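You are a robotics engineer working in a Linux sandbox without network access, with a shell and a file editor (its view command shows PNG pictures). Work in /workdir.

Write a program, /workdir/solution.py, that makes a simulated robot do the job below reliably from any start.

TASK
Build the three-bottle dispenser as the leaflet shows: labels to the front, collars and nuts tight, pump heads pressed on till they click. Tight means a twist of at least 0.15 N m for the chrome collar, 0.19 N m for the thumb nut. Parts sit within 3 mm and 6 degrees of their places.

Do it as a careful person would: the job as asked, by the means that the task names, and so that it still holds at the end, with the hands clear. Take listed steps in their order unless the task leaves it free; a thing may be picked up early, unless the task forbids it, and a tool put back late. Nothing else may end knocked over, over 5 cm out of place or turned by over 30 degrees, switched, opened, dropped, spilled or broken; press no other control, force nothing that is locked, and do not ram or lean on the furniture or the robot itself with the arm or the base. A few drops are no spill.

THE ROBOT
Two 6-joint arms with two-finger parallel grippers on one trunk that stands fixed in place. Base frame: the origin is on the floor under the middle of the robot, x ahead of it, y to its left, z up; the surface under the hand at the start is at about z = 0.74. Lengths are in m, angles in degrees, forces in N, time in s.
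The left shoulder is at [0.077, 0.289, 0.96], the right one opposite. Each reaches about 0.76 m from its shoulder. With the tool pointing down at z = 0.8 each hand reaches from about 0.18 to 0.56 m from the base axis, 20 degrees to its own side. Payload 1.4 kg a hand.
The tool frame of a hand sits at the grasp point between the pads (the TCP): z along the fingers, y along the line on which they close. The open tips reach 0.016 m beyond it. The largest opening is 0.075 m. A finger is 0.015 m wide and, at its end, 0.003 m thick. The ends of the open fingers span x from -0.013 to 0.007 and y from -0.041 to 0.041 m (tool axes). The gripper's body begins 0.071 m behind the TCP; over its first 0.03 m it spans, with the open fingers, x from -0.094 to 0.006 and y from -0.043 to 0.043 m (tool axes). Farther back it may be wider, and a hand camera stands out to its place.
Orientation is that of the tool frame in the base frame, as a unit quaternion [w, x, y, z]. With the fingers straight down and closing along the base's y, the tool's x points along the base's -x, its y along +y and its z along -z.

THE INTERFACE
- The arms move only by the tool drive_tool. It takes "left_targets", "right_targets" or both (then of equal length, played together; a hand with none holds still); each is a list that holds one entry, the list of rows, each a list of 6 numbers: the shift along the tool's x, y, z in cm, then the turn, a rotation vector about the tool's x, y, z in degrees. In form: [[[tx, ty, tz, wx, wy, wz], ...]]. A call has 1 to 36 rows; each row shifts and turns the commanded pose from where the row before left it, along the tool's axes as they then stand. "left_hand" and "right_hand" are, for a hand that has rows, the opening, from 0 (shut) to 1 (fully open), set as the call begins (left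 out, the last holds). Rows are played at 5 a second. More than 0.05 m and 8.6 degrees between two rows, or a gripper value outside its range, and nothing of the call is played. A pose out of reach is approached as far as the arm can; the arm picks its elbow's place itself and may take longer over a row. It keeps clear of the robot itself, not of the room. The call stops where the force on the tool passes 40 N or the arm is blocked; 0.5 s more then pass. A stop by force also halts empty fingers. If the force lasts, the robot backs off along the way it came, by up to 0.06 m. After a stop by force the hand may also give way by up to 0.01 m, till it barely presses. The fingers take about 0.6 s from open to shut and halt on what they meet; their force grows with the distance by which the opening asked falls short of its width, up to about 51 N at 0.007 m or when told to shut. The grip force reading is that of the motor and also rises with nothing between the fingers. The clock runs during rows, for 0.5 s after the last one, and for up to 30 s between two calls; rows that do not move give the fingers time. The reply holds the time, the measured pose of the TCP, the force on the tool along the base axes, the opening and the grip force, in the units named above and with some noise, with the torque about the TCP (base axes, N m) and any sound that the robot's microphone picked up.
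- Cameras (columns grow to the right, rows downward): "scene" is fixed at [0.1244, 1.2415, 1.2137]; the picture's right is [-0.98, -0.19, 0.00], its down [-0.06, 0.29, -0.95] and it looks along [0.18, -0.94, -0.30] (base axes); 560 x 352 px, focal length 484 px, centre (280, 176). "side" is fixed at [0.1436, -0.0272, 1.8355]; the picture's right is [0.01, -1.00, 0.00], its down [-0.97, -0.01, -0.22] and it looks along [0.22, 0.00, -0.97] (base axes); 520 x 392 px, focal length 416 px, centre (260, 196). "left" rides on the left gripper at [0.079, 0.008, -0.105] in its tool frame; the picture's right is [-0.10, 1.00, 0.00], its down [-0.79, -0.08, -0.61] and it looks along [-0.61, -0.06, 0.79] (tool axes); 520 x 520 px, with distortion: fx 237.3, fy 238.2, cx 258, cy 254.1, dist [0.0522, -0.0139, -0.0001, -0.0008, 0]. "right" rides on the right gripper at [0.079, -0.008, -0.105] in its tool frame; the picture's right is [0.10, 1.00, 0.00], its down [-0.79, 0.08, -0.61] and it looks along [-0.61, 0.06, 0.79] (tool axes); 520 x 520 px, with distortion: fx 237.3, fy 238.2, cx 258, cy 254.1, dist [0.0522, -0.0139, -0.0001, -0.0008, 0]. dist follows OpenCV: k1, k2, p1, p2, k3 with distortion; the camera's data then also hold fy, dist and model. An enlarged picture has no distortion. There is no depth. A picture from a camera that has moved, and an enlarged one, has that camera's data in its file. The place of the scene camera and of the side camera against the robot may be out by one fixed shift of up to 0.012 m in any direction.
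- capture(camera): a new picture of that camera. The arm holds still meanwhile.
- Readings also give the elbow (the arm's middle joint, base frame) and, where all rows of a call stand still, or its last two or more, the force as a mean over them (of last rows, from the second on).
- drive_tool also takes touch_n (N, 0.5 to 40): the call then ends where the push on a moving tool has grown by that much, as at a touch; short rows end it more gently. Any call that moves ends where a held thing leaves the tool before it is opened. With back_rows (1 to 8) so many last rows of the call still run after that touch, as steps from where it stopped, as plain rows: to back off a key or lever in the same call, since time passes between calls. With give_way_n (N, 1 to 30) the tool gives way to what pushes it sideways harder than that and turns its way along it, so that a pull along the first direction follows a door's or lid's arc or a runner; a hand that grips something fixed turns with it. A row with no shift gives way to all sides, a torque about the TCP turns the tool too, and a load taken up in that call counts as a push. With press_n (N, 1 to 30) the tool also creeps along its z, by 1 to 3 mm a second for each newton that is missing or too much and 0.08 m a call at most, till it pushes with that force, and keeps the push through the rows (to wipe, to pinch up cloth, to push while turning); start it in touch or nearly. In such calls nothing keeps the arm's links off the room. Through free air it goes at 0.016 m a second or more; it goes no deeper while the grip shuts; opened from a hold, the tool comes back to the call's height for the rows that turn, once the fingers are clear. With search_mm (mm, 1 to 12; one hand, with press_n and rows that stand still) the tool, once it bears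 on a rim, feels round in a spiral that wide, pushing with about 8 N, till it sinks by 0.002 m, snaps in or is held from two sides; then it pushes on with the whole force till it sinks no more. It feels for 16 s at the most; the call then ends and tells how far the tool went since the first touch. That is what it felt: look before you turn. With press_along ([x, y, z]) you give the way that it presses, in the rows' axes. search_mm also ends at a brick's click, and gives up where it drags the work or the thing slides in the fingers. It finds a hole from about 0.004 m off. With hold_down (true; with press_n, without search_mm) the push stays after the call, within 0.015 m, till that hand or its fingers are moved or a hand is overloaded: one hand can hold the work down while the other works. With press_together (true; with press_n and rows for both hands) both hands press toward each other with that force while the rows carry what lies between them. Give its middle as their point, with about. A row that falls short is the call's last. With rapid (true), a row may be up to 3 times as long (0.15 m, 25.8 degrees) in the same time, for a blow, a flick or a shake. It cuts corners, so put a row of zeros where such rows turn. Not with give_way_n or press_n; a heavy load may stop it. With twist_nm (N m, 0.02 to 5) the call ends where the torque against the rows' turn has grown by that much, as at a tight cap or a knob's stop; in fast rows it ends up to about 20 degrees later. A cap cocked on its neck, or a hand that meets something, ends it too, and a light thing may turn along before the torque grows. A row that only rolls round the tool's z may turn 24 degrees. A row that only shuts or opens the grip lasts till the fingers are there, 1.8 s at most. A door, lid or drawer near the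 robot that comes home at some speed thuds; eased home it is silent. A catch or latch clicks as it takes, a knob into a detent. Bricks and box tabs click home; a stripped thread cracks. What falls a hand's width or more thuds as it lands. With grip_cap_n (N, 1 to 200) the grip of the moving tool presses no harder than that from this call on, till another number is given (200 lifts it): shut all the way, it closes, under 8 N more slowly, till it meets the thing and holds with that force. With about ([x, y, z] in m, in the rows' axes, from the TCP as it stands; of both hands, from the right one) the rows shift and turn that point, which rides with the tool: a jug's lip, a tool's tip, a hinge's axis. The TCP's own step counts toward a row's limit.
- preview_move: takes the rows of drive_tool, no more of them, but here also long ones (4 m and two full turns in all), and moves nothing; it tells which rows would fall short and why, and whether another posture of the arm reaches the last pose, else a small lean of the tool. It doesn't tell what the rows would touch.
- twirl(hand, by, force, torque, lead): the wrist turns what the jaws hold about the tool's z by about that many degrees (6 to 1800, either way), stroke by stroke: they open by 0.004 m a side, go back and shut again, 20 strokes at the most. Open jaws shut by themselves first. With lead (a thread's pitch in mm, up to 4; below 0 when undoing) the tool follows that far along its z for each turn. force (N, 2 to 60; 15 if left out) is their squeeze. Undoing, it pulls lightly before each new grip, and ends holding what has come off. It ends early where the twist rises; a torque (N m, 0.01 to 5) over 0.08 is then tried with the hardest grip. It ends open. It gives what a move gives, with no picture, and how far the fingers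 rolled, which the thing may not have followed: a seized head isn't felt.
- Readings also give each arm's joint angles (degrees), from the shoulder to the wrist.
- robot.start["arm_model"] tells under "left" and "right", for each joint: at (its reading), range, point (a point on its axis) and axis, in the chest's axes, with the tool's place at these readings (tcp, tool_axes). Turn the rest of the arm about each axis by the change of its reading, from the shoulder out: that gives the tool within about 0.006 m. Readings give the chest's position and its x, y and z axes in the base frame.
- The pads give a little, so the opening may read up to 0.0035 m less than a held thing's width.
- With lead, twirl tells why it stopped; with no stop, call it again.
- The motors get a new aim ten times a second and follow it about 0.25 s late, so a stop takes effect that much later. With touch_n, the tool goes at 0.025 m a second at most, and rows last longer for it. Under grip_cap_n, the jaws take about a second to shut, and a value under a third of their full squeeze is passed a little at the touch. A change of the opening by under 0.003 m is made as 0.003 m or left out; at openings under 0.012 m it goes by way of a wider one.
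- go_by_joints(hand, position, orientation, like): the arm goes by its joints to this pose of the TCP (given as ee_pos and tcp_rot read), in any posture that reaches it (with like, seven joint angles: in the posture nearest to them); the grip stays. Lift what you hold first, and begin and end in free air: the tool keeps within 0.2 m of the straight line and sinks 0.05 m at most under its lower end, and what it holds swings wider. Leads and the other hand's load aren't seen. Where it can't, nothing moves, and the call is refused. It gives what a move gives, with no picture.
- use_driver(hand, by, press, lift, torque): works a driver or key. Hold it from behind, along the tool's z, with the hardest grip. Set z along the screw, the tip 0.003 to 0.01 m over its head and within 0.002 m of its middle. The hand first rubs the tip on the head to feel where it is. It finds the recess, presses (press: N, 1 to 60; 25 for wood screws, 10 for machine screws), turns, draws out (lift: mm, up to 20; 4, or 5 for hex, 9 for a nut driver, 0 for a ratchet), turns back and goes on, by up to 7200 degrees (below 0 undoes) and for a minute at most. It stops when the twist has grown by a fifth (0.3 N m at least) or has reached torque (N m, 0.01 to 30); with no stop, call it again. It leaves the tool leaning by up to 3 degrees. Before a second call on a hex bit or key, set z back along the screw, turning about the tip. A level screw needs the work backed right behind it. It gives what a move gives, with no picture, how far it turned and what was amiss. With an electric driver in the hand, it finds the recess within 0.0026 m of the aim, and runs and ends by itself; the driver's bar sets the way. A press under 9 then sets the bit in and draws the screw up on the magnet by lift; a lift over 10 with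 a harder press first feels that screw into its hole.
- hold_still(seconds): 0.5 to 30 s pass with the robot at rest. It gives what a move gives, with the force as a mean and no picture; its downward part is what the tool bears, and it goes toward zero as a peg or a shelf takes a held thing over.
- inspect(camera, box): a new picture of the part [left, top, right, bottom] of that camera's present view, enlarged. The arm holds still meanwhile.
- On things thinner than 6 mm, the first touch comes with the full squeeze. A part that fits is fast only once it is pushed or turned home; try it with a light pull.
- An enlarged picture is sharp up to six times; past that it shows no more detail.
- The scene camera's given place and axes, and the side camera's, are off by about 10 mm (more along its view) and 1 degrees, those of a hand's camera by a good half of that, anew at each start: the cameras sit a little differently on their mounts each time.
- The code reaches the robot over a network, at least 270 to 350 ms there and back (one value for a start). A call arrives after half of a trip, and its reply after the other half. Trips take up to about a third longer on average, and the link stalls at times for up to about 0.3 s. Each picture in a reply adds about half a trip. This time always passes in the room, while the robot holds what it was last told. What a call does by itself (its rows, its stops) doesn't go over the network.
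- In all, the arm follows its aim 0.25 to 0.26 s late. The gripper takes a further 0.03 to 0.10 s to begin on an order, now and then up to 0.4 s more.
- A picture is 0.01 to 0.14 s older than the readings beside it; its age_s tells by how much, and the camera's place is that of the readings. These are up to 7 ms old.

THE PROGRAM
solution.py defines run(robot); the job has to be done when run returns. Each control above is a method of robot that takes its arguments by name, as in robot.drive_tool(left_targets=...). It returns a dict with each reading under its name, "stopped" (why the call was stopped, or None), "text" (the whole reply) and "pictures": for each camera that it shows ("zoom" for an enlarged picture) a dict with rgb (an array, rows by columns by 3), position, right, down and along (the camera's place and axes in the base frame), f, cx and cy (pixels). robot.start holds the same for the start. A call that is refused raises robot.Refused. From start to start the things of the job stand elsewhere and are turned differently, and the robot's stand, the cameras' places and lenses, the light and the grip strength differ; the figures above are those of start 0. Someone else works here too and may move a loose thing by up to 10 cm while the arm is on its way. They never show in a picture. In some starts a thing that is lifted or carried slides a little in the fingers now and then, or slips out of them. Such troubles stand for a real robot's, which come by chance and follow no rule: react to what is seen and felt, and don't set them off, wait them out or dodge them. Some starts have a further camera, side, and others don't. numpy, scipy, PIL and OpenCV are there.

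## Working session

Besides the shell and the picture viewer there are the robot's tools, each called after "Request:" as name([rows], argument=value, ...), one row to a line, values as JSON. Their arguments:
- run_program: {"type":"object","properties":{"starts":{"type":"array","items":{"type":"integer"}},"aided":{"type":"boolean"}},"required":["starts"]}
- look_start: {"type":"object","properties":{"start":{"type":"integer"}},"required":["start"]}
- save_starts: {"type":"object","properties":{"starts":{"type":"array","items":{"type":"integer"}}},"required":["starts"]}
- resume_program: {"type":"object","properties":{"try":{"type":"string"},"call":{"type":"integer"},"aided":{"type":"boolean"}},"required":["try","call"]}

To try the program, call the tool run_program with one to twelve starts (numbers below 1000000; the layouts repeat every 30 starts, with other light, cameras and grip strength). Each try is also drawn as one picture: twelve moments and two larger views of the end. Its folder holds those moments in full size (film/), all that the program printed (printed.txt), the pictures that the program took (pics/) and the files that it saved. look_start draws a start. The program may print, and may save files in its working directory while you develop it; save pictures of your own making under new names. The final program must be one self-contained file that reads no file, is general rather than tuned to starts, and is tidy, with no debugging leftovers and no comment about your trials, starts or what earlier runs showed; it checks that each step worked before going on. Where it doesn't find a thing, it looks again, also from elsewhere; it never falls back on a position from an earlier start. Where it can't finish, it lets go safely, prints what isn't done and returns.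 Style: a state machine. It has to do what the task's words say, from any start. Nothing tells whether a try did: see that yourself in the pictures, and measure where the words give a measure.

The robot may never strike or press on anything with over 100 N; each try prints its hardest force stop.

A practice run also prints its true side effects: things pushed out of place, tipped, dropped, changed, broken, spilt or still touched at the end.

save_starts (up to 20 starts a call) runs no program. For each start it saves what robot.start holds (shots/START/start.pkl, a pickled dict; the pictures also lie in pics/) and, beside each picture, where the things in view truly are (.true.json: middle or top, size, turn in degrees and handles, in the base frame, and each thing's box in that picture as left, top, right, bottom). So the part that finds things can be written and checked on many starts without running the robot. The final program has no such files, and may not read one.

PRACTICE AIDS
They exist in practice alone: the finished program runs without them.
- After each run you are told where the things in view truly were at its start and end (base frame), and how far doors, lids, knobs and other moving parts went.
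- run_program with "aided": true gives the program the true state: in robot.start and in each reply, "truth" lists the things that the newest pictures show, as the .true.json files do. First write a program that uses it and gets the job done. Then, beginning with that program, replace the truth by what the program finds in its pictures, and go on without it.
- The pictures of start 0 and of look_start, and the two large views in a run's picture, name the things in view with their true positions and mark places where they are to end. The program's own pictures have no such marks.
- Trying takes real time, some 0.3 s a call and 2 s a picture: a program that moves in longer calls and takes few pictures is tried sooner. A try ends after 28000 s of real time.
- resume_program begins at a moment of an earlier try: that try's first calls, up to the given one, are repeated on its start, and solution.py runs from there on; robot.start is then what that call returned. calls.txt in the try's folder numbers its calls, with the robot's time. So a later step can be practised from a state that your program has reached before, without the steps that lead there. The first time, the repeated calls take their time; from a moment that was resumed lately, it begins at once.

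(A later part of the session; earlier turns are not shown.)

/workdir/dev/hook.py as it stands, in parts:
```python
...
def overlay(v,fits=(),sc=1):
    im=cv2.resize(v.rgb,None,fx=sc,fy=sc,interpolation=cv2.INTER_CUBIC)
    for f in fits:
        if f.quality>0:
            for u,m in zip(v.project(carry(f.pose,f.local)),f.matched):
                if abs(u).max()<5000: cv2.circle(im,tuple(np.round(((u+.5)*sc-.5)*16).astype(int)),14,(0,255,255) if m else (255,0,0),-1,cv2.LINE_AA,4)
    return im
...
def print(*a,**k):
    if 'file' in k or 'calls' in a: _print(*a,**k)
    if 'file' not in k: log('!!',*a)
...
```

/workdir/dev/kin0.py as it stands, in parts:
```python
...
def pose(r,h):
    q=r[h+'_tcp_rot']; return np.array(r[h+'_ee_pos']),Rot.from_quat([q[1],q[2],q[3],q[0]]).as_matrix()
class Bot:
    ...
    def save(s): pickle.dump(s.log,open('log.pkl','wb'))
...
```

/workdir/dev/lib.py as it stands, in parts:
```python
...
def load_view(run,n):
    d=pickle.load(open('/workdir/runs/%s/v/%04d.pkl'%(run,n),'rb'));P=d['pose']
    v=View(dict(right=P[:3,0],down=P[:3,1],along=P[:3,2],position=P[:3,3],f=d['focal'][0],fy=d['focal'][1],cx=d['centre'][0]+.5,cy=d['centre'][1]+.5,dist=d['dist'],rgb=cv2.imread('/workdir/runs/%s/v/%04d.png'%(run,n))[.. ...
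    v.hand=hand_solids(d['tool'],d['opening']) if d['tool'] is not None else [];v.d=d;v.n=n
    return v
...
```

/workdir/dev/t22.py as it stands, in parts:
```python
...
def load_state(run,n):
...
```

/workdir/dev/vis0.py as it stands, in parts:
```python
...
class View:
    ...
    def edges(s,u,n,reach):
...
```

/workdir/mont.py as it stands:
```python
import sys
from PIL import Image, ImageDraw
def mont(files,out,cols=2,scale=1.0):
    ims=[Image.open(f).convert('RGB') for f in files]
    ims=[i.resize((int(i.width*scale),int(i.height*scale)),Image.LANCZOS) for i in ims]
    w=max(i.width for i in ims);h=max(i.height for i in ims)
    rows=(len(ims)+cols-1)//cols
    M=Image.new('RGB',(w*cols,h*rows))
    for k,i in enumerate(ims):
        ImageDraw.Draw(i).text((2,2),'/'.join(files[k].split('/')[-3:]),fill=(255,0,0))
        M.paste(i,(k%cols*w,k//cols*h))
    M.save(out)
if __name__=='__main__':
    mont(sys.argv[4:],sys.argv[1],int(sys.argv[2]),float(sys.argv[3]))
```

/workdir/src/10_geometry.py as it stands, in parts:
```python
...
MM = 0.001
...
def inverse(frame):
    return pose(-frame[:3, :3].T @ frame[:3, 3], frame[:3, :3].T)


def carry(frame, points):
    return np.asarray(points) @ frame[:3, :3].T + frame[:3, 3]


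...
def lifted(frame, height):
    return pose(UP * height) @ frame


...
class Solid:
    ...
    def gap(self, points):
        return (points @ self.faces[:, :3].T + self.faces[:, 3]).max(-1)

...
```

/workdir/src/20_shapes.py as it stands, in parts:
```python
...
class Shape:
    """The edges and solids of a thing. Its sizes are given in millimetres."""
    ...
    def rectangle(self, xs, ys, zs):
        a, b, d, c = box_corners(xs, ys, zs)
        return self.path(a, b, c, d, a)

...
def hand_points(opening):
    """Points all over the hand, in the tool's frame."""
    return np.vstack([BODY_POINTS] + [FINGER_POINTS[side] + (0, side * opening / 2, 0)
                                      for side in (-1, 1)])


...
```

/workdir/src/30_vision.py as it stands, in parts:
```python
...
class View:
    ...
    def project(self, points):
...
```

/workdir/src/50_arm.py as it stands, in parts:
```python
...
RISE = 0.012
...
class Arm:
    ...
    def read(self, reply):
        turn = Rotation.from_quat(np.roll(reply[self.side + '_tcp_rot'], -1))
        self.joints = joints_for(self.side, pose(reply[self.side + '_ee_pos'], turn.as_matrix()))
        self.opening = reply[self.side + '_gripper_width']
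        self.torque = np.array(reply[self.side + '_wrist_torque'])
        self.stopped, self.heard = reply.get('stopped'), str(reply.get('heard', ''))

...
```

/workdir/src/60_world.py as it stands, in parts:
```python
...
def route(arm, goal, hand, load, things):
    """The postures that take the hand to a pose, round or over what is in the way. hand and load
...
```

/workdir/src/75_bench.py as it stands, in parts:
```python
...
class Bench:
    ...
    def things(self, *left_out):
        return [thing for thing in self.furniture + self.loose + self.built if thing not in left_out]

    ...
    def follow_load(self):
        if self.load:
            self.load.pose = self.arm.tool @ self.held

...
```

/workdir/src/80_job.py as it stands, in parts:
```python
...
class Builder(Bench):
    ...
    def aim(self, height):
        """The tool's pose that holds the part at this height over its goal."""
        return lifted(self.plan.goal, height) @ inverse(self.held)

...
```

Request:
run_program(starts=[1,2,6,16], aided=true)

```text
start 1: the program ran to its end; ended at 999 s after 488 calls; force stops 0; side effects: none; picture: runs/025_start1/film.png
truly, at the start (base frame, m): square shampoo bottle middle [0.453, 0.365, 0.789], turned -99.0 degrees; white pump middle [0.65, -0.202, 0.795], turned -90.0 degrees; square body wash bottle middle [0.421, 0.477, 0.789], turned -130.0 degrees; white pump middle [0.65, -0.25, 0.795], turned -90.0 degrees; square hand soap bottle middle [0.446, 0.253, 0.789], turned -106.0 degrees; white pump middle [0.65, -0.298, 0.795], turned -90.0 degrees; locking plate middle [0.63, 0.35, 0.754], turned -90.0 degrees; chrome collar middle [0.535, -0.122, 0.747], turned -115.0 degrees; pump head middle [0.441, -0.083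, 0.75], turned 147.0 degrees; chrome collar middle [0.549, -0.253, 0.747], turned -87.0 degrees; pump head middle [0.479, -0.202, 0.75], turned -95.0 degrees; chrome collar middle [0.491, -0.298, 0.747], turned -110.0 degrees; pump head middle [0.399, -0.359, 0.75], turned -102.0 degrees; thumb nut middle [0.372, -0.151, 0.747], turned 44.0 degrees; thumb nut middle [0.409, -0.299, 0.747], turned 165.0 degrees; dispenser stand middle [0.52, 0.05, 0.795], turned -90.0 degrees
truly, at the end (base frame, m): square shampoo bottle middle [0.521, 0.112, 0.795], turned -90.0 degrees; white pump middle [0.52, 0.05, 0.825], turned -21.0 degrees; square body wash bottle middle [0.52, 0.05, 0.795], turned -90.0 degrees; white pump middle [0.519, -0.012, 0.825], turned -67.0 degrees; square hand soap bottle middle [0.52, -0.012, 0.795], turned -91.0 degrees; white pump middle [0.521, 0.112, 0.825], turned -60.0 degrees; locking plate middle [0.52, 0.05, 0.834], turned -90.0 degrees; chrome collar middle [0.52, -0.012, 0.848], turned -145.0 degrees; pump head middle [0.511, 0.112, 0.88], turned -90.0 degrees; chrome collar middle [0.52, 0.05, 0.848], turned -28.0 degrees; pump head middle [0.51, 0.049, 0.881], turned -89.0 degrees; chrome collar middle [0.521, 0.112, 0.848], turned -20.0 degrees; pump head middle [0.51, -0.012, 0.88], turned -90.0 degrees; thumb nut middle [0.52, 0.166, 0.85], turned 83.0 degrees; thumb nut middle [0.52, -0.066, 0.85], turned -90.0 degrees
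calls 488 time 998.7 real 1036

start 2: the program ran to its end; ended at 1202 s after 479 calls; force stops 0; side effects: none; picture: runs/025_start2/film.png
truly, at the start (base frame, m): square shampoo bottle middle [0.543, 0.327, 0.789], turned -37.0 degrees; white pump middle [0.65, -0.202, 0.795], turned -90.0 degrees; square body wash bottle middle [0.533, 0.407, 0.789], turned 22.0 degrees; white pump middle [0.65, -0.25, 0.795], turned -90.0 degrees; square hand soap bottle middle [0.556, 0.236, 0.789], turned -55.0 degrees; white pump middle [0.65, -0.298, 0.795], turned -90.0 degrees; locking plate middle [0.63, 0.35, 0.754], turned -90.0 degrees; chrome collar middle [0.534, -0.186, 0.747], turned -35.0 degrees; pump head middle [0.376, -0.049, 0.75], turned -92.0 degrees; chrome collar middle [0.454, -0.281, 0.747], turned -60.0 degrees; pump head middle [0.43, -0.157, 0.75], turned -127.0 degrees; chrome collar middle [0.575, -0.281, 0.747], turned -106.0 degrees; pump head middle [0.477, -0.345, 0.75], turned -71.0 degrees; thumb nut middle [0.38, -0.245, 0.747], turned -122.0 degrees; thumb nut middle [0.384, -0.302, 0.747], turned 48.0 degrees
truly, at the end (base frame, m): square shampoo bottle middle [0.521, 0.112, 0.795], turned -90.0 degrees; white pump middle [0.521, 0.051, 0.825], turned -60.0 degrees; square body wash bottle middle [0.521, 0.051, 0.795], turned -90.0 degrees; white pump middle [0.52, -0.011, 0.825], turned -57.0 degrees; square hand soap bottle middle [0.52, -0.011, 0.795], turned -90.0 degrees; white pump middle [0.52, 0.111, 0.825], turned -55.0 degrees; locking plate middle [0.654, 0.351, 0.754], turned -84.0 degrees; chrome collar middle [0.52, -0.011, 0.848], turned -3.0 degrees; pump head middle [0.376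, -0.049, 0.75], turned -92.0 degrees; chrome collar middle [0.521, 0.112, 0.848], turned 13.0 degrees; pump head middle [0.43, -0.157, 0.75], turned -127.0 degrees; chrome collar middle [0.521, 0.051, 0.848], turned -61.0 degrees; pump head middle [0.477, -0.345, 0.75], turned -71.0 degrees; thumb nut middle [0.38, -0.245, 0.747], turned -122.0 degrees; thumb nut middle [0.384, -0.302, 0.747], turned 48.0 degrees
calls 479 time 1202.0 real 971

start 6: the program ran to its end; ended at 1074 s after 482 calls; force stops 0; side effects: none; picture: runs/025_start6/film.png
truly, at the start (base frame, m): square shampoo bottle middle [0.393, 0.313, 0.789], turned 104.0 degrees; white pump middle [0.5, -0.252, 0.795], turned -90.0 degrees; square body wash bottle middle [0.238, 0.406, 0.789], turned -81.0 degrees; white pump middle [0.5, -0.3, 0.795], turned -90.0 degrees; square hand soap bottle middle [0.214, 0.234, 0.789], turned -102.0 degrees; white pump middle [0.5, -0.348, 0.795], turned -90.0 degrees; locking plate middle [0.48, 0.3, 0.754], turned -90.0 degrees; chrome collar middle [0.28, -0.243, 0.747], turned -79.0 degrees; pump head middle [0.46, -0.175, 0.75], turned -145.0 degrees; chrome collar middle [0.316, -0.326, 0.747], turned 23.0 degrees; pump head middle [0.292, -0.16, 0.75], turned -43.0 degrees; chrome collar middle [0.414, -0.393, 0.747], turned -115.0 degrees; pump head middle [0.234, -0.352, 0.75], turned -45.0 degrees; thumb nut middle [0.222, -0.266, 0.747], turned -22.0 degrees; thumb nut middle [0.206, -0.209, 0.747], turned -100.0 degrees; dispenser stand middle [0.37, 0.0, 0.795], turned -90.0 degrees
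truly, at the end (base frame, m): square shampoo bottle middle [0.37, 0.063, 0.795], turned -90.0 degrees; white pump middle [0.37, 0.001, 0.825], turned 15.0 degrees; square body wash bottle middle [0.37, 0.0, 0.795], turned -90.0 degrees; white pump middle [0.37, -0.061, 0.825], turned -168.0 degrees; square hand soap bottle middle [0.37, -0.061, 0.795], turned -90.0 degrees; white pump middle [0.371, 0.063, 0.825], turned -106.0 degrees; locking plate middle [0.37, -0.001, 0.834], turned -90.0 degrees; chrome collar middle [0.37, -0.061, 0.848], turned -96.0 degrees; pump head middle [0.361, 0.063, 0.881], turned -89.0 degrees; chrome collar middle [0.37, 0.063, 0.848], turned 6.0 degrees; pump head middle [0.359, -0.061, 0.88], turned -90.0 degrees; chrome collar middle [0.37, 0.0, 0.848], turned 48.0 degrees; pump head middle [0.36, 0.001, 0.881], turned -90.0 degrees; thumb nut middle [0.37, 0.116, 0.85], turned 119.0 degrees; thumb nut middle [0.37, -0.116, 0.85], turned -174.0 degrees
calls 482 time 1073.4 real 1103

start 16: the program ran to its end; ended at 908 s after 409 calls; force stops 0; side effects: none; picture: runs/025_start16/film.png
truly, at the start (base frame, m): square shampoo bottle middle [0.284, 0.297, 0.789], turned 91.0 degrees; white pump middle [0.55, -0.252, 0.795], turned -90.0 degrees; square body wash bottle middle [0.333, 0.397, 0.789], turned 13.0 degrees; white pump middle [0.55, -0.3, 0.795], turned -90.0 degrees; square hand soap bottle middle [0.311, 0.202, 0.789], turned -109.0 degrees; white pump middle [0.55, -0.348, 0.795], turned -90.0 degrees; locking plate middle [0.53, 0.3, 0.754], turned -90.0 degrees; chrome collar middle [0.582, -0.189, 0.747], turned -98.0 degrees; pump head middle [0.31, -0.111, 0.75], turned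 -110.0 degrees; chrome collar middle [0.48, -0.194, 0.747], turned -87.0 degrees; pump head middle [0.395, -0.276, 0.75], turned -114.0 degrees; chrome collar middle [0.475, -0.396, 0.747], turned -61.0 degrees; pump head middle [0.341, -0.36, 0.75], turned -44.0 degrees; thumb nut middle [0.288, -0.17, 0.747], turned -166.0 degrees; thumb nut middle [0.252, -0.265, 0.747], turned -97.0 degrees; dispenser stand middle [0.42, 0.0, 0.795], turned -90.0 degrees
truly, at the end (base frame, m): square shampoo bottle middle [0.42, 0.062, 0.795], turned -90.0 degrees; white pump middle [0.42, 0.063, 0.825], turned -9.0 degrees; square body wash bottle middle [0.419, 0.0, 0.795], turned -90.0 degrees; white pump middle [0.421, -0.063, 0.825], turned -24.0 degrees; square hand soap bottle middle [0.421, -0.062, 0.795], turned -90.0 degrees; white pump middle [0.419, 0.0, 0.825], turned -61.0 degrees; locking plate middle [0.421, 0.0, 0.834], turned -90.0 degrees; chrome collar middle [0.421, -0.062, 0.848], turned -133.0 degrees; pump head middle [0.411, -0.063, 0.88], turned -90.0 degrees; chrome collar middle [0.419, 0.0, 0.848], turned 13.0 degrees; pump head middle [0.41, 0.063, 0.88], turned -90.0 degrees; chrome collar middle [0.42, 0.062, 0.848], turned -33.0 degrees; pump head middle [0.41, 0.0, 0.881], turned -90.0 degrees; thumb nut middle [0.42, 0.116, 0.85], turned -140.0 degrees; thumb nut middle [0.42, -0.116, 0.85], turned 154.0 degrees
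calls 409 time 908.1 real 912
```

```bash
cd /workdir; python3 dev/sum.py 025_start1 025_start2 025_start6 025_start16
```

```text
## 025_start1
@71 bottle 62 l 16 a++++ ip V 0.6,-0.7,-0.4,-0.1,-0.2,-0.
@101 bottle 0 l 23 a++ ippSppp a++++ ip V 0.8,1.,-0.2,0.,-0.2,0.2
@147 bottle -62 l 30 a++++ ip V 0.3,-0.4,0.2,-0.3,-0.2,-0.1
@173 pump 62 r 42 a++++ ip V 0.8,1.3,0.3,0.,0.1,0.
@200 pump 0 r 36 a++++ ip V 0.8,1.,0.2,0.1,0.1,0.
@227 pump -62 r 36 a++++ ip V 1.,,0.,-0.2,0.1,0.1,0.
@253 collar 62 r 8 STOP a ip V 1.8,1.4,0.7,0.3,0.1,0.
@268 collar 62 l 23 a+ ip V
@288 collar 0 r 36 a++++ ipppSp V
@321 collar -62 r 36 a++ ipp V
@348 plate 0 l 10 a++++ ip V 0.1,1.1,0.4,0.,-0.1,-0.
@371 nut 116 l 23 a++ ip V
@393 nut -116 r 23 a++++ ip V
@420 head 62 l 30 a ip c V
@436 head 0 r 36 a+(ST?.60)++ ip c V(ST?.57)
@461 head -62 r 30 a++++ ip c V
   !! The dispenser is built.
## 025_start2
@71 bottle 62 l 23 a++++ ip V 0.8,-0.7,-0.4,-0.2,-0.3,-0.1
@99 bottle 0 l 30 a++++ ip V -1.1,1.3,-0.4,-0.1,0.1,-0.
@127 bottle -62 l 30
   !! bring: the left hand met something
@150 bottle -62 l 30 a+++ ip V -0.8,0.4,-0.2,-0.5,-0.2,-0.1
@176 pump 62 r 42 a++++ ip V 1.3,1.1,0.2,0.1,0.1,0.
@203 pump 0 r 36 a+ ip V 1.4,0.,-0.,,0.1,0.1,0.
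@223 pump -62 r 36 a++ ip V 0.9,0.5,-0.4,0.1,0.1,0.
@246 collar 62 r 16 STOP
   !! bring: the right hand met something
@276 collar 62 l 36 a++++ ip V
@302 collar 0 r 36 a+++ ip V
@328 collar -62 r 30 a++ ip V
@352 plate 0 l 10
   !! grip: the fingers missed the plate
   !! choose: there is no way to bring the plate at 0 mm
   !! choose: there is no way to bring the plate at 0 mm
   !! choose: there is no way to bring the plate at 0 mm
   !! choose: there is no way to bring the plate at 0 mm
   !! choose: there is no way to bring the plate at 0 mm
   !! choose: there is no way to bring the plate at 0 mm
   !! choose: there is no way to bring the plate at 0 mm
   !! choose: there is no way to bring the plate at 0 mm
   !! choose: there is no way to bring the plate at 0 mm
   !! Not done: plate at 0 mm, nut at 116 mm, nut at -116 mm, head at 62 mm, head at 0 mm, head at -62 mm
## 025_start6
@73 bottle 62 l 0 a++++ ip V -0.6,1.4,0.1,0.3,-0.3,0.9
@102 bottle 0 l 8 a+ ip V -0.8,0.6,0.2,-0.2,-0.1,0.2
@140 bottle -62 l 16 a++++ ip V -0.9,0.9,0.3,-0.4,-0.1,-0.
@166 pump 62 r 23 a++ ip V 1.,1.1,0.3,0.1,0.,0.
@189 pump 0 r 16 a++++ ipp V 0.7,1.1,-0.1,0.2,0.1,0.
@217 pump -62 r 16 a++ ipp V 0.3,1.1,-0.,,0.1,-0.1,0.
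@241 collar 62 r 16 a++ ippSp V
@267 collar 0 r 8 a+ ip V
@287 collar -62 r 8 a++ ippSp V
@316 plate 0 l 10 a+ ipp V 0.1,0.6,-0.3,-0.3,-0.1,-0.
@335 nut 116 r -10 STOP(nu?.00) a ip V 0.5,-0.9,1.2,-0.,-0.,,0.
@350 nut 116 l 16 a+++ ip V
@376 nut -116 r -20
   !! grip: the fingers missed the nut
@398 nut -116 r -20 a+ ip V
@416 head 62 r -10 a++(pu?.00)+(pu?.00)+ ip c V
@442 head 0 r 8 a++ ip c V
@463 head -62 r 36 a+ ip c V
   !! The dispenser is built.
## 025_start16
@81 bottle 62 l 8 a ip V -0.,,0.7,-0.,,0.2,-0.4,-0.6
@102 bottle 0 l 16 a+ ip V -0.3,0.2,-0.4,0.2,-0.1,0.2
@124 bottle -62 l 23 a++(ST?.55)+(ST?.56)+ ip V(ST?.59) 0.3,-0.4,0.1,-0.3,-0.1,-0.1
@150 pump 62 r 23 a++++ ip V -0.1,1.,,0.2,0.,,0.2,0.
@178 pump 0 r 23 a+ ip V 1.,,1.2,-0.2,-0.,,0.2,0.
@197 pump -62 r 23 a++++ ip V 0.2,-0.7,0.2,0.1,-0.1,0.
@224 collar 62 r 23 a+ ippSp V
@247 collar 0 r 23 a ippp V
@266 collar -62 r 8
   !! bring: no clear way for the right hand
@294 plate 0 l 10 a+ ipp V(ST?.00) 0.3,-0.2,-0.5,-0.2,-0.1,-0.2 0.4,-0.6,-0.,-0.1,-1.,-0.2
@316 nut 116 l 23 a+ ip V
@335 nut -116 r 0 a+ ip V
@354 head 62 r 23 a++ ip c V
@375 head 0 r 16 a ip c V
@391 head -62 l 23 a(ST?.60) ip c V(ST?.58)
   !! The dispenser is built.
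```

```bash
cd /workdir && grep -n "met something" -B4 runs/025_start2/dev.log | cut -c1-220; awk '/== approach @352/,/== choose @39/' runs/025_start2/dev.log | cut -c1-200 | head -70
```

```text
162- #133 289s l n5 [ -9.3  -0.7 -17.1]  F [ 1.6 -0.5 -2.2] T [0.0, 0.01, 0.01] w23.0 f53   
163-  v134 bottle q0.84 n175 sh0.91 d [-0.2 -0.1 -0.   0.1 -0.5 -0.1] at [ 36.3 186.8  12.4] tilt0.4 yaw36.2 vs truth [-13.   22.4   1.4] yaw 1 (tilt 0)
164-== bring @134 289s real227 bottle -62
165- #135 291s l n27 [ -12.5 -181.2   -8.6]  F [ 1.7 -1.3 -0.3] T [0.04, 0.03, 0.01] w0.0 f41 in row 5: the held thing left the tool  
166:!! bring: the left hand met something
--
360- #252 541s r n5 [ -4.9   0.7 -15.4]  F [-0.4  0.  -1.1] T [0.0, -0.02, 0.06] w31.0 f53   
361-  v253 collar q0.90 n79 sh0.80 d [ 0.9 -0.4  0.4 -0.4 -0.3  0.1] at [ -65.1 -335.    11.4] tilt0.6 yaw0.0 vs truth [-5.2 16.1  1.4] yaw 0 (tilt 0)
362-== bring @253 541s real462 collar 62
363- #254 544s r n25 [ 54.2 280.  -11.5]  F [-1.2 -0.9  1.2] T [0.0, -0.02, 0.0] w0.0 f40 in row 8: the held thing left the tool  
364:!! bring: the right hand met something
== approach @352 779s real676 plate 0 left pitch/roll [10. 14.] az-90 seat cost12.8
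 #353 785s l n23 [310.7 100.7  95. ] open=0.853 F [ 0.  -0.1  0.4] T [0.03, 0.06, 0.05] w64.1 f0   
  v354 plate q0.91 n199 sh0.82 d [-2.2 -4.9  6.1  0.   0.  -0.3] at [106.9 298.8  17.1] tilt0.0 yaw0.4 vs truth [-16.9  21.3   5.1] yaw 0 (tilt 0)
== grip @354 785s real680 plate 0
 #355 789s l n12 [ 0.9 -8.1 16.5]  F [-0.3 -0.3  1. ] T [0.04, 0.02, 0.04] w64.1 f0   
  v356 plate q0.83 n183 sh0.82 d [ 1.5  1.9 -4.4  0.   0.   0.1] at [108.4 300.7  12.8] tilt0.0 yaw0.5 vs truth [-15.4  23.2   0.8] yaw 1 (tilt 0)
 #357 793s l n11 [ 2.3 -0.3  6.8]  F [0.8 0.3 5. ] T [0.03, 0.29, 0.0] w64.1 f0   
 #358 796s l n5 [0. 0. 0.] grip=200 open=0 F [-3.2 -0.2  1. ] T [-0.02, 0.02, 0.01] w8.6 f53   
!! grip: the fingers missed the plate
== recover @358 796s real687 plate 0
 #359 798s l n2 [0. 0. 0.] grip=200 open=0.8 F [-0.5 -0.3  1. ] T [0.0, -0.03, 0.02] w59.4 f0   
 #360 800s l n7 [ -7.2  14.7 -40.3]  F [ 0.7 -0.1 -0.8] T [0.03, -0.05, -0.02] w59.8 f0   
== check_stand @360 800s real690 plate 0
 #361 806s l n24 [-233.7 -238.6 -189.3] open=1 F [ 0.3 -0.6  0.6] T [-0.01, -0.01, 0.03] w74.5 f0   
  v362 STAND q0.71 n154 sh0.49 d [ 0.5  1.5 -0.3  0.1 -0.   0.1] at [ 0.5  1.5 -0.3] tilt0.1 yaw0.9 
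== search @362 806s real694 plate 0
 #363 812s l n21 [ 61.2 290.9  71.1] open=1 F [1.8 0.2 0.6] T [0.07, 0.03, 0.02] w74.5 f0   
  v364 found [('plate', '', 153, [639.0, 375.0], 0), ('plate', '', 147, [640.0, 375.0], 1)]
 #365 818s l n11 [-37.1 -23.8 -24.3] open=1 F [ 3.1 -0.2  0.6] T [0.02, 0.02, 0.04] w74.5 f0   
 #367 823s l n20 [ 49.2 -54.7  15.1] open=1 F [ 0.8 -0.   0.7] T [0.02, 0.02, -0.01] w74.5 f0   
 #369 832s l n35 [ -0.9 177.3  -8.2] open=1 F [ 0.  -0.1 -0.2] T [0.02, 0.04, 0.0] w74.5 f0   
  v366 found [('plate', '', 214, [639.0, 376.0], 0), ('plate', '', 206, [640.0, 377.0], 2)]
  v368 found [('plate', '', 211, [638.0, 376.0], 0), ('plate', '', 211, [639.0, 377.0], 1)]
  v366 plate q0.93 n248 sh1.00 d [-0.1  1.1  1.5  0.   0.  -0.1] at [133.3 303.5  12.5] tilt0.0 yaw6.7 vs truth [-14.6  25.4   0.5] yaw 1 (tilt 0)
  v368 plate q0.93 n247 sh1.00 d [-1.   0.7  1.3  0.   0.  -0. ] at [132.4 303.1  12.3] tilt0.0 yaw6.8 vs truth [-15.5  25.    0.3] yaw 1 (tilt 0)
  v370 plate q0.78 n142 sh0.69 d [0.2 1.7 1.  0.  0.  0.1] at [133.6 304.1  12.1] tilt0.0 yaw6.9 vs truth [-14.3  26.    0.1] yaw 1 (tilt 0)
  v366 plate q0.93 n248 sh1.00 d [-0. -0.  0.  0.  0.  0.] at [133.2 303.5  12.6] tilt0.0 yaw6.7 vs truth [-14.7  25.4   0.6] yaw 1 (tilt 0)
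  v368 plate q0.93 n247 sh1.00 d [-0.9 -0.4 -0.2  0.   0.   0.1] at [132.4 303.1  12.3] tilt0.0 yaw6.8 vs truth [-15.5  24.9   0.3] yaw 1 (tilt 0)
  v370 plate q0.78 n142 sh0.68 d [ 0.2  0.8 -0.3  0.   0.   0.2] at [133.4 304.3  12.2] tilt0.0 yaw6.9 vs truth [-14.5  26.2   0.2] yaw 1 (tilt 0)
  v366 plate q0.92 n246 sh1.00 d [-0.1 -0.   0.1  0.   0.   0. ] at [133.9 303.6  12.1] tilt1.6 yaw6.8 vs truth [-14.   25.5   0.1] yaw 1 (tilt 0)
  v368 plate q0.91 n244 sh1.00 d [-0.9  0.  -0.7  0.   0.   0.1] at [133.1 303.7  11.3] tilt1.6 yaw6.9 vs truth [-14.8  25.5  -0.7] yaw 1 (tilt 0)
  v370 plate q0.73 n133 sh0.69 d [-1.3  0.7  0.6  0.   0.   0.2] at [132.7 304.4  12.6] tilt1.6 yaw7.0 
  v366 plate q0.93 n248 sh1.00 d [ 0.9  0.5  0.2  0.   0.  -0.1] at [133.2 303.5  12.6] tilt0.0 yaw6.7 vs truth [-14.7  25.4   0.6] yaw 1 (tilt 0)
  v368 plate q0.93 n247 sh1.00 d [ 0.  0. -0.  0.  0. -0.] at [132.3 303.1  12.4] tilt0.0 yaw6.8 vs truth [-15.5  24.9   0.4] yaw 1 (tilt 0)
  v370 plate q0.78 n142 sh0.68 d [ 1.1  1.3 -0.1  0.   0.   0.2] at [133.4 304.3  12.3] tilt0.0 yaw6.9 vs truth [-14.5  26.2   0.3] yaw 1 (tilt 0)
  v366 plate q0.91 n243 sh1.00 d [ 0.6 -0.6  1.2  0.   0.  -0.1] at [133.9 303.5  12. ] tilt1.4 yaw7.1 vs truth [-14.   25.3   0. ] yaw 1 (tilt 0)
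  v368 plate q0.92 n246 sh1.00 d [-0.1 -0.1  0.1  0.   0.   0. ] at [133.3 304.   10.9] tilt1.4 yaw7.1 vs truth [-14.6  25.9  -1.1] yaw 1 (tilt 0)
  v370 plate q0.72 n131 sh0.69 d [ 1.5 -0.7 -0.8  0.   0.   0.2] at [134.9 303.3  10. ] tilt1.4 yaw7.4 vs truth [-13.   25.2  -2. ] yaw 1 (tilt 0)
== choose @370 832s real714 plate 0
!! choose: there is no way to bring the plate at 0 mm
== recover @370 832s real714 plate 0
 #371 838s l n2 [0. 0. 0.] grip=200 open=1 F [-2.1 -1.1 -0.6] T [0.0, 0.03, 0.04] w74.5 f0   
 #372 840s l n6 [-25.3   1.9 -30.6]  F [-3.  -1.4 -0.6] T [0.02, -0.02, 0.03] w74.5 f0   
== check_stand @372 840s real717 plate 0
 #373 845s l n22 [-194.  -268.7   39.3] open=1 F [ 2.2 -1.1  1.1] T [0.01, 0.02, 0.03] w74.5 f0   
  v374 STAND q0.71 n157 sh0.49 d [ 0.6  0.7  0.5  0.  -0.1  0.1] at [0.6 0.7 0.5] tilt0.1 yaw0.9 
== search @374 845s real721 plate 0
 #375 851s l n20 [ 76.9 265.6  89.7] open=1 F [3.9 0.1 0.6] T [-0.01, 0.02, 0.04] w74.5 f0   
  v376 found [('plate', '', 187, [640.0, 375.0], 0), ('plate', '', 61, [632.0, 437.0], 0), ('plate', '', 187, [640.0, 375.0], 1), ('plate', '', 61, [633.0, 437.0], 1)]
 #377 857s l n13 [-19.4   7.4 -37.8] open=1 F [ 3.6 -0.1  0.7] T [0.0, 0.0, 0.02] w74.5 f0   
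 #379 863s l n20 [ 52.8 -54.1  15.4] open=1 F [-0.1 -0.1  0.4] T [0.01, 0.02, 0.02] w74.5 f0   
 #381 871s l n35 [ -2.5 178.8  -5.5] open=1 F [-0.1 -0.3  0.2] T [0.01, 0.05, 0.03] w74.5 f0   
  v378 found [('plate', '', 214, [640.0, 376.0], 0), ('plate', '', 201, [640.0, 376.0], 1)]
  v380 found [('plate', '', 211, [638.0, 376.0], 0), ('plate', '', 214, [640.0, 377.0], 1)]
  v378 plate q0.93 n249 sh1.00 d [-0.3  0.4  0.3  0.   0.  -0.2] at [133.6 302.9  11.9] tilt0.0 yaw6.6 vs truth [-14.3  24.7  -0.1] yaw 1 (tilt 0)
  v380 plate q0.93 n248 sh1.00 d [-1.5  0.7  0.5  0.   0.  -0.1] at [132.4 303.2  12.1] tilt0.0 yaw6.7 vs truth [-15.5  25.    0.1] yaw 1 (tilt 0)
  v382 plate q0.78 n140 sh0.67 d [-0.5  1.5 -0.3  0.   0.   0.1] at [133.4 303.9  11.3] tilt0.0 yaw6.9 vs truth [-14.5  25.8  -0.7] yaw 1 (tilt 0)
  v378 plate q0.93 n249 sh1.00 d [ 0.  0. -0.  0.  0.  0.] at [133.6 302.9  11.9] tilt0.0 yaw6.6 vs truth [-14.3  24.7  -0.1] yaw 1 (tilt 0)
  v380 plate q0.93 n248 sh1.00 d [-1.1  0.3  0.2  0.   0.   0.1] at [132.4 303.2  12.1] tilt0.0 yaw6.7 vs truth [-15.5  25.    0.1] yaw 1 (tilt 0)
  v382 plate q0.79 n141 sh0.67 d [-0.2  1.1 -0.5  0.   0.   0.2] at [133.3 304.   11.5] tilt0.0 yaw6.9 vs truth [-14.6  25.8  -0.5] yaw 1 (tilt 0)
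  v378 plate q0.91 n242 sh1.00 d [-0.  -0.   0.1  0.   0.   0. ] at [134.  302.9  11.7] tilt1.3 yaw6.7 vs truth [-13.9  24.7  -0.3] yaw 1 (tilt 0)
  v380 plate q0.93 n247 sh1.00 d [-1.1  0.7 -0.3  0.   0.   0.2] at [133.  303.6  11.3] tilt1.3 yaw6.8 vs truth [-14.9  25.5  -0.7] yaw 1 (tilt 0)
  v382 plate q0.78 n139 sh0.67 d [-0.4  0.8 -0.9  0.   0.   0.2] at [133.6 303.8  10.8] tilt1.3 yaw6.9 vs truth [-14.3  25.6  -1.2] yaw 1 (tilt 0)
  v378 plate q0.93 n248 sh1.00 d [ 1.2 -0.2 -0.2  0.   0.  -0.1] at [133.5 302.9  12. ] tilt0.0 yaw6.6 vs truth [-14.4  24.7  -0. ] yaw 1 (tilt 0)
  v380 plate q0.93 n248 sh1.00 d [ 0.  0. -0.  0.  0.  0.] at [132.4 303.1  12.2] tilt0.0 yaw6.7 vs truth [-15.5  25.    0.2] yaw 1 (tilt 0)
  v382 plate q0.78 n140 sh0.67 d [ 0.8  1.  -0.6  0.   0.   0.1] at [133.2 304.1  11.6] tilt0.0 yaw6.9 vs truth [-14.7  25.9  -0.4] yaw 1 (tilt 0)
  v378 plate q0.91 n242 sh1.00 d [ 0.7 -1.5  1.   0.   0.  -0.1] at [134.1 302.7  11.5] tilt1.3 yaw7.0 vs truth [-13.8  24.6  -0.5] yaw 1 (tilt 0)
  v380 plate q0.93 n248 sh1.00 d [-0.  -0.   0.1  0.   0.  -0. ] at [133.4 304.2  10.6] tilt1.3 yaw7.1 vs truth [-14.5  26.   -1.4] yaw 1 (tilt 0)
  v382 plate q0.75 n134 sh0.67 d [ 0.2 -0.4  0.2  0.   0.   0.2] at [133.6 303.8  10.7] tilt1.3 yaw7.3 vs truth [-14.3  25.7  -1.3] yaw 1 (tilt 0)
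== choose @382 871s real743 plate 0
```

```bash
cd /workdir && awk '/== approach @266/,/== approach @294/' runs/025_start16/dev.log | cut -c1-200 | head -40
```

```text
== approach @266 595s real580 collar -62 right pitch/roll [8. 0.] az90 seat cost7.0
 #267 604s r n25 [ 194.6 -172.9   73.9] open=0.608 F [ 3.9  0.9 -0.6] T [0.01, 0.01, 0.01] w46.0 f0   
  v268 collar q0.98 n102 sh0.95 d [5.9 3.  1.9 0.  0.  0. ] at [ 168.3 -186.3    2.8] tilt0.0 yaw0.0 vs truth [  9.5 -16.9   2.8] yaw 0 (tilt 0)
== grip @268 604s real584 collar -62
 #269 608s r n12 [-0.8 -7.3 17.5]  F [-1.2 -0.8  0.5] T [0.02, 0.05, 0.0] w46.0 f0   
  v270 collar q0.96 n105 sh1.00 d [ 1.6  2.4 -1.1  0.   0.   0. ] at [ 169.7 -183.9    1.7] tilt0.0 yaw0.0 vs truth [ 11.1 -14.6   1.7] yaw 0 (tilt 0)
 #271 612s r n11 [-1.2  0.7  8. ]  F [-0.3  0.2  0.3] T [-0.01, -0.06, -0.02] w46.0 f0   
 #272 614s r n5 [0. 0. 0.] grip=200 open=0 F [-0.2  0.3  2.9] T [0.02, 0.04, -0.02] w30.1 f58   
== lift @272 614s real590 collar -62
 #273 615s r n4 [ -2.2   0.7 -15.7]  F [-0.5 -0.2 -0.5] T [0.02, -0.03, 0.03] w30.1 f58   
  v274 collar q0.92 n86 sh0.85 d [ 0.  -4.5 -1.2  0.7  0.3 -0.1] at [ 168.8 -188.8   15.2] tilt0.4 yaw-0.1 vs truth [ 12.9 -19.4   0.2] yaw 0 (tilt 0)
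== bring @274 615s real593 collar -62
!! bring: no clear way for the right hand
== recover @274 615s real593 collar -62
 #275 620s r n13 [ -11.    21.2 -119.1]  F [ 0.5  0.3 -0.9] T [0.05, -0.21, 0.0] w30.1 f58   
== bring @275 620s real597 collar -62
 #276 626s r n26 [-103.9  159.1    1.9]  F [0.9 0.8 0.1] T [0.01, -0.01, 0.02] w30.1 f58   
== align @276 626s real605 collar -62
  v277 STAND q0.92 n336 sh0.78 d [-1.1 -0.7 -0.1 -0.2  0.1 -0. ] at [-1.1 -0.8 -0.1] tilt0.2 yaw-3.9 
  v278 collar q0.91 n88 sh0.89 d [-0.3 -0.5  0.5 -0.4  0.2  0. ] at [  1.  -61.5 142.5] tilt0.8 yaw-33.3 vs truth [14.1 -9.1 -0.5] yaw 0 (tilt 1)
  v278 pump q0.99 n76 sh0.37 d [ 0.3 -1.6 -0.1  0.   0.   0. ] at [  0.4 -63.6  35.9] tilt0.0 yaw-3.9 vs truth [14.3 -9.1 -0.1] yaw 0 (tilt 0)
 #279 629s r n4 [ 2.4 -0.4  0.5]  F [2.4 1.5 0.3] T [-0.03, 0.04, 0.02] w30.1 f58   
  v280 STAND q0.85 n311 sh0.78 d [ 0.1 -1.4  0.4 -0.1  0.  -0.1] at [ 0.2 -1.4  0.4] tilt0.1 yaw-4.0 
  v281 collar q0.92 n89 sh0.89 d [-0.1 -0.1  0.1 -0.   0.1 -0.1] at [ -1.4 -63.6 137.7] tilt0.7 yaw-33.7 vs truth [14.5 -9.   0.7] yaw 0 (tilt 1)
  v281 pump q0.91 n48 sh0.25 d [ 0.2 -1.6 -0.   0.   0.   0. ] at [  0.3 -63.6  36. ] tilt0.0 yaw-3.9 vs truth [14.2 -9.1 -0. ] yaw 0 (tilt 0)
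 #282 632s r n4 [-0.5 -1.4  1. ]  F [ 2.1  1.6 -0.3] T [-0.02, 0.02, 0.02] w30.1 f58   
  v283 STAND q0.87 n320 sh0.78 d [ 0.5 -1.8  0.6 -0.1  0.  -0.2] at [ 0.6 -1.7  0.6] tilt0.1 yaw-4.1 
  v284 collar q0.93 n90 sh0.89 d [ 0.  0. -0.  0.  0.  0.] at [  0.3 -63.1 137. ] tilt0.1 yaw-33.7 vs truth [14.2 -8.6  0. ] yaw 0 (tilt 0)
  v284 pump q0.98 n57 sh0.28 d [ 0.3 -1.6 -0.   0.   0.   0. ] at [  0.4 -63.6  36. ] tilt0.0 yaw-3.9 vs truth [14.3 -9.1 -0. ] yaw 0 (tilt 0)
== insert @284 632s real616 collar -62
 #285 638s r n22 [0. 0. 0.] press=4 F [0.5 0.4 0.6] T [-0.01, 0.02, -0.02] w30.1 f58   
  v286 collar q0.92 n79 sh0.79 d [-0.  -0.1  0.2  0.  -0.   0. ] at [  0.8 -62.7 104.9] tilt0.5 yaw-33.8 vs truth [13.8 -9.2 -1.1] yaw 0 (tilt 0)
 #287 642s r n11 [0. 0. 0.] press=4 F [-0.1 -0.1  4.5] T [0.02, 0.24, 0.01] w30.1 f58   
  v288 collar q0.88 n65 sh0.68 d [-0.  -0.1  0.  -0.2  0.1  0. ] at [ -0.1 -62.6  99.1] tilt0.2 yaw-33.9 vs truth [13.9 -9.1 -1.9] yaw 0 (tilt 0)
== unhand @288 642s real632 collar -62
== release @288 642s real632 collar -62
 #289 644s r n2 [0. 0. 0.] grip=200 open=0.555 F [0.2 0.4 2.4] T [-0.01, 0.04, -0.01] w42.0 f0   
 #290 646s r n6 [ -8.  -2. -38.]  F [ 0.4  0.4 -0.6] T [-0.01, -0.01, -0.02] w42.0 f0   
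== verify @290 646s real635 collar -62
  v291 STAND q0.87 n319 sh0.78 d [ 0.2 -1.5  0.4 -0.1  0.  -0.2] at [ 0.3 -1.5  0.4] tilt0.1 yaw-4.1 
```

```bash
cd /workdir; awk '/== approach @348/,/== verify/' runs/025_start1/dev.log | cut -c1-200 | head -24; python3 mont.py pics/m.png 3 1 runs/025_start2/v/0354.jpg runs/025_start2/v/0356.jpg runs/025_start2/v/0366.png; python3 - <<'E'
import pickle
s=pickle.load(open('/workdir/shots/2/start.pkl','rb'))
print([j['range'] for j in s['arm_model']['left']['joints']] if 'joints' in s['arm_model']['left'] else s['arm_model']['left'])
E
```

```text
== approach @348 722s real717 plate 0 left pitch/roll [10. 11.] az-90 seat cost11.4
 #349 728s l n23 [317.5  97.2  82.9] open=0.853 F [ 3.8  0.3 -0.5] T [0.0, 0.01, -0.01] w63.9 f0   
  v350 plate q0.93 n209 sh0.84 d [2.1 0.3 2.2 0.  0.  0.1] at [110.5 301.6  12.1] tilt0.0 yaw0.2 vs truth [-8.9 -7.8  0.1] yaw 0 (tilt 0)
== grip @350 728s real721 plate 0
 #351 732s l n12 [ 7.7 -4.9 19.4]  F [0.7 0.1 0.2] T [0.01, 0.04, 0.04] w63.9 f0   
  v352 plate q0.92 n188 sh0.76 d [-0.5 -0.8 -1.5  0.   0.  -0.1] at [110.  300.8  10.7] tilt0.0 yaw0.1 vs truth [-9.3 -8.6 -1.3] yaw 0 (tilt 0)
 #353 736s l n11 [-0.3 -3.8  6.3]  F [-0.2 -0.1  0.3] T [-0.01, 0.02, 0.02] w63.9 f0   
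 #354 738s l n5 [0. 0. 0.] grip=200 open=0 F [-2.7 -0.4  1.1] T [0.03, -0.05, 0.0] w49.0 f56   
== lift @354 738s real727 plate 0
 #355 740s l n5 [ -3.3   6.4 -19.2]  F [-0.2 -0.5 -2. ] T [0.0, 0.0, 0.02] w49.0 f56   
  v356 plate q0.93 n167 sh0.67 d [-1.2  1.7 -0.5 -0.3  0.3  0.4] at [111.8 302.8  25.6] tilt0.7 yaw0.7 vs truth [-9.6 -6.5  0.6] yaw 1 (tilt 1)
== bring @356 740s real732 plate 0
 #357 747s l n32 [-320.6  -96.8  -70.4]  F [ 1.  -0.5 -0.9] T [0.03, 0.03, 0.03] w49.0 f56   
== align @357 747s real742 plate 0
  v358 plate q0.84 n152 sh0.68 d [-0.1  0.2 -0.2 -0.1  0.3  0.1] at [ -5.1   3.1 138.4] tilt0.6 yaw0.5 vs truth [-8.  -7.8 -0.6] yaw 0 (tilt 0)
 #359 750s l n4 [-2.9  4.7  2.5]  F [-2.9  2.1 -1.4] T [0.01, 0.0, 0.0] w49.0 f56   
  v360 plate q0.84 n152 sh0.67 d [ 0.  -0.   0.1  0.   0.2  0. ] at [  1.5  -2.5 139.7] tilt0.6 yaw0.4 vs truth [-8.3 -9.4 -1.3] yaw 0 (tilt 1)
 #361 752s l n4 [ 2.5 -1.6  0.2]  F [-2.7  1.4 -1.3] T [-0.01, -0.02, 0.0] w49.0 f57   
  v362 plate q0.87 n157 sh0.67 d [-0.  -0.   0.1 -0.1  0.1  0. ] at [  1.2  -0.3 138.7] tilt0.3 yaw-0.2 vs truth [-7.6 -8.2 -1.3] yaw -0 (tilt 1)
 #363 754s l n4 [ 0.4 -1.4  0.7]  F [ 2.3 -1.  -0.7] T [-0.04, 0.03, 0.0] w49.0 f56   
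  v364 plate q0.88 n161 sh0.68 d [ 0.   0.1 -0.1  0.   0.1  0. ] at [ -3.    1.6 133.4] tilt1.2 yaw-0.1 vs truth [-7.8 -9.4  1.4] yaw -0 (tilt 1)
 #365 756s l n4 [-1.2  2.5  1.8]  F [ 2.5 -1.3 -0.9] T [0.02, 0.02, -0.01] w49.0 f57   
== insert @365 756s real754 plate 0
 #366 762s l n23 [0. 0. 0.] press=4 F [ 0.8 -0.6  1.2] T [-0.07, 0.26, -0.2] w48.8 f55   
{'at': [-31.14, 5.13, 0.0, 101.04, 74.24, 90.49, -30.59], 'range': [[-148.0, 173.0], [-88.0, 118.0], [0.0, 0.0], [2.0, 175.0], [-88.0, 88.0], [2.0, 178.0], [-118.0, 118.0]], 'point': [[0.06, 0.3, -0.0409], [0.0771, 0.3103, 0.0], [0.0771, 0.3103, 0.0], [0.0973, 0.3225, 0.2629], [0.313, 0.4528, 0.2523], [0.3464, 0.473, 0.1781], [0.3122, 0.4527, 0.1431]], 'axis': [[0.0, 0.0, -1.0], [-0.5171, 0.8559, 0.0], [0.0, 0.0, 0.0], [-0.5171, 0.8559, 0.0], [-0.5171, 0.8559, 0.0], [0.8559, 0.5171, -0.0071], [0.0104, -0.0036, 0.9999]], 'slides': [False, False, False, False, False, False, False], 'tcp': [0.2668, 0.4528, 0.0125], 'tool_axes': [[-0.9999, -0.0095, 0.0104], [-0.0094, 1.0, 0.0037], [-0.0104, 0.0036, -0.9999]]}
```

View /workdir/pics/m.png

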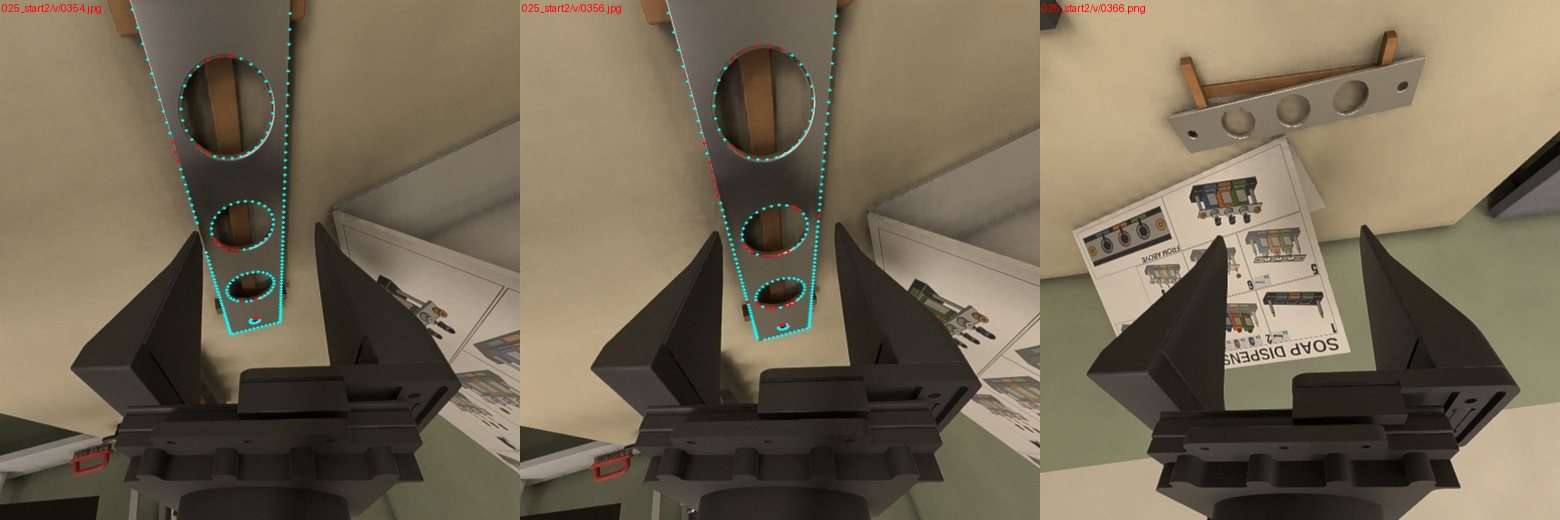

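```bash
cd /workdir && cat > dev/t40.py <<'E'
exec(open('/workdir/dev/t22.py').read().split("if __name__")[0])
b=load_state('025_start2',356) if 0 else load_state('025_start2',354)
P=b.stand.pose@pose((.110,.300,0))
ims=[]
for n in (366,368,370):
    v=load_view('025_start2',n)
    sh=Shape(3)
    for y in (-99,99):
        sh.rectangle((-35,35),(y-5,y+5),(12,)).rectangle((-35,),(y-5,y+5),(0,12))
    sh.rectangle((-6,6),(-94,94),(4,))
    pts=carry(P,sh.edges[:,:3]);u=v.project(pts);a=np.maximum(u.min(0)-15,0).astype(int);c=(u.max(0)+15).astype(int)
    ims.append(overlay(v,sc=3,pts=pts)[a[1]*3:c[1]*3,a[0]*3:c[0]*3])
save('/workdir/pics/m.png',ims,2)
b=load_state('025_start16',274);b.follow_load();arm=b.arm
pts=np.vstack([hand_points(arm.opening),carry(b.held,b.load.kind.points)])
print([(round(t.gap(carry(arm.tool,pts))*1e3,1)) for t in b.things(b.load)], carry(inverse(b.stand.pose),b.easel.pose[:3,3]))
_c=crowding
def crowding(p,things,s):
    r=_c(p,things,s)
    if s==MM: print(p.mean(0)*1000,[(i,round(t.gap(p)*1e3,1)) for i,t in enumerate(things) if t.gap(p)<.01],p[:,2].min())
    return r
route(arm,lifted(b.aim(b.plan.drop+.006),RISE),hand_points(arm.opening),carry(b.held,b.load.kind.points),b.things(b.load))
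E
python3 dev/t40.py 2>&1 | tail -20
```

```text
[np.float64(inf), np.float64(inf), np.float64(15.1), np.float64(13.9), np.float64(inf), np.float64(inf), np.float64(inf), np.float64(inf), np.float64(inf), np.float64(inf), np.float64(inf), np.float64(inf), np.float64(inf), np.float64(inf), np.float64(inf), np.float64(inf), np.float64(inf), np.float64(inf), np.float64(inf), np.float64(inf)] [0.03 0.   0.  ]
[ 561.15 -196.87  798.71] [(3, np.float64(4.6))] 0.7291457721547997
Traceback (most recent call last):
  File "/workdir/dev/t40.py", line 22, in <module>
    route(arm,lifted(b.aim(b.plan.drop+.006),RISE),hand_points(arm.opening),carry(b.held,b.load.kind.points),b.things(b.load))
    ~~~~~^^^^^^^^^^^^^^^^^^^^^^^^^^^^^^^^^^^^^^^^^^^^^^^^^^^^^^^^^^^^^^^^^^^^^^^^^^^^^^^^^^^^^^^^^^^^^^^^^^^^^^^^^^^^^^^^^^^^^
  File "/workdir/src/60_world.py", line 218, in route
    raise Trouble('no clear way for the %s hand' % arm.side)
Trouble: no clear way for the right hand
```

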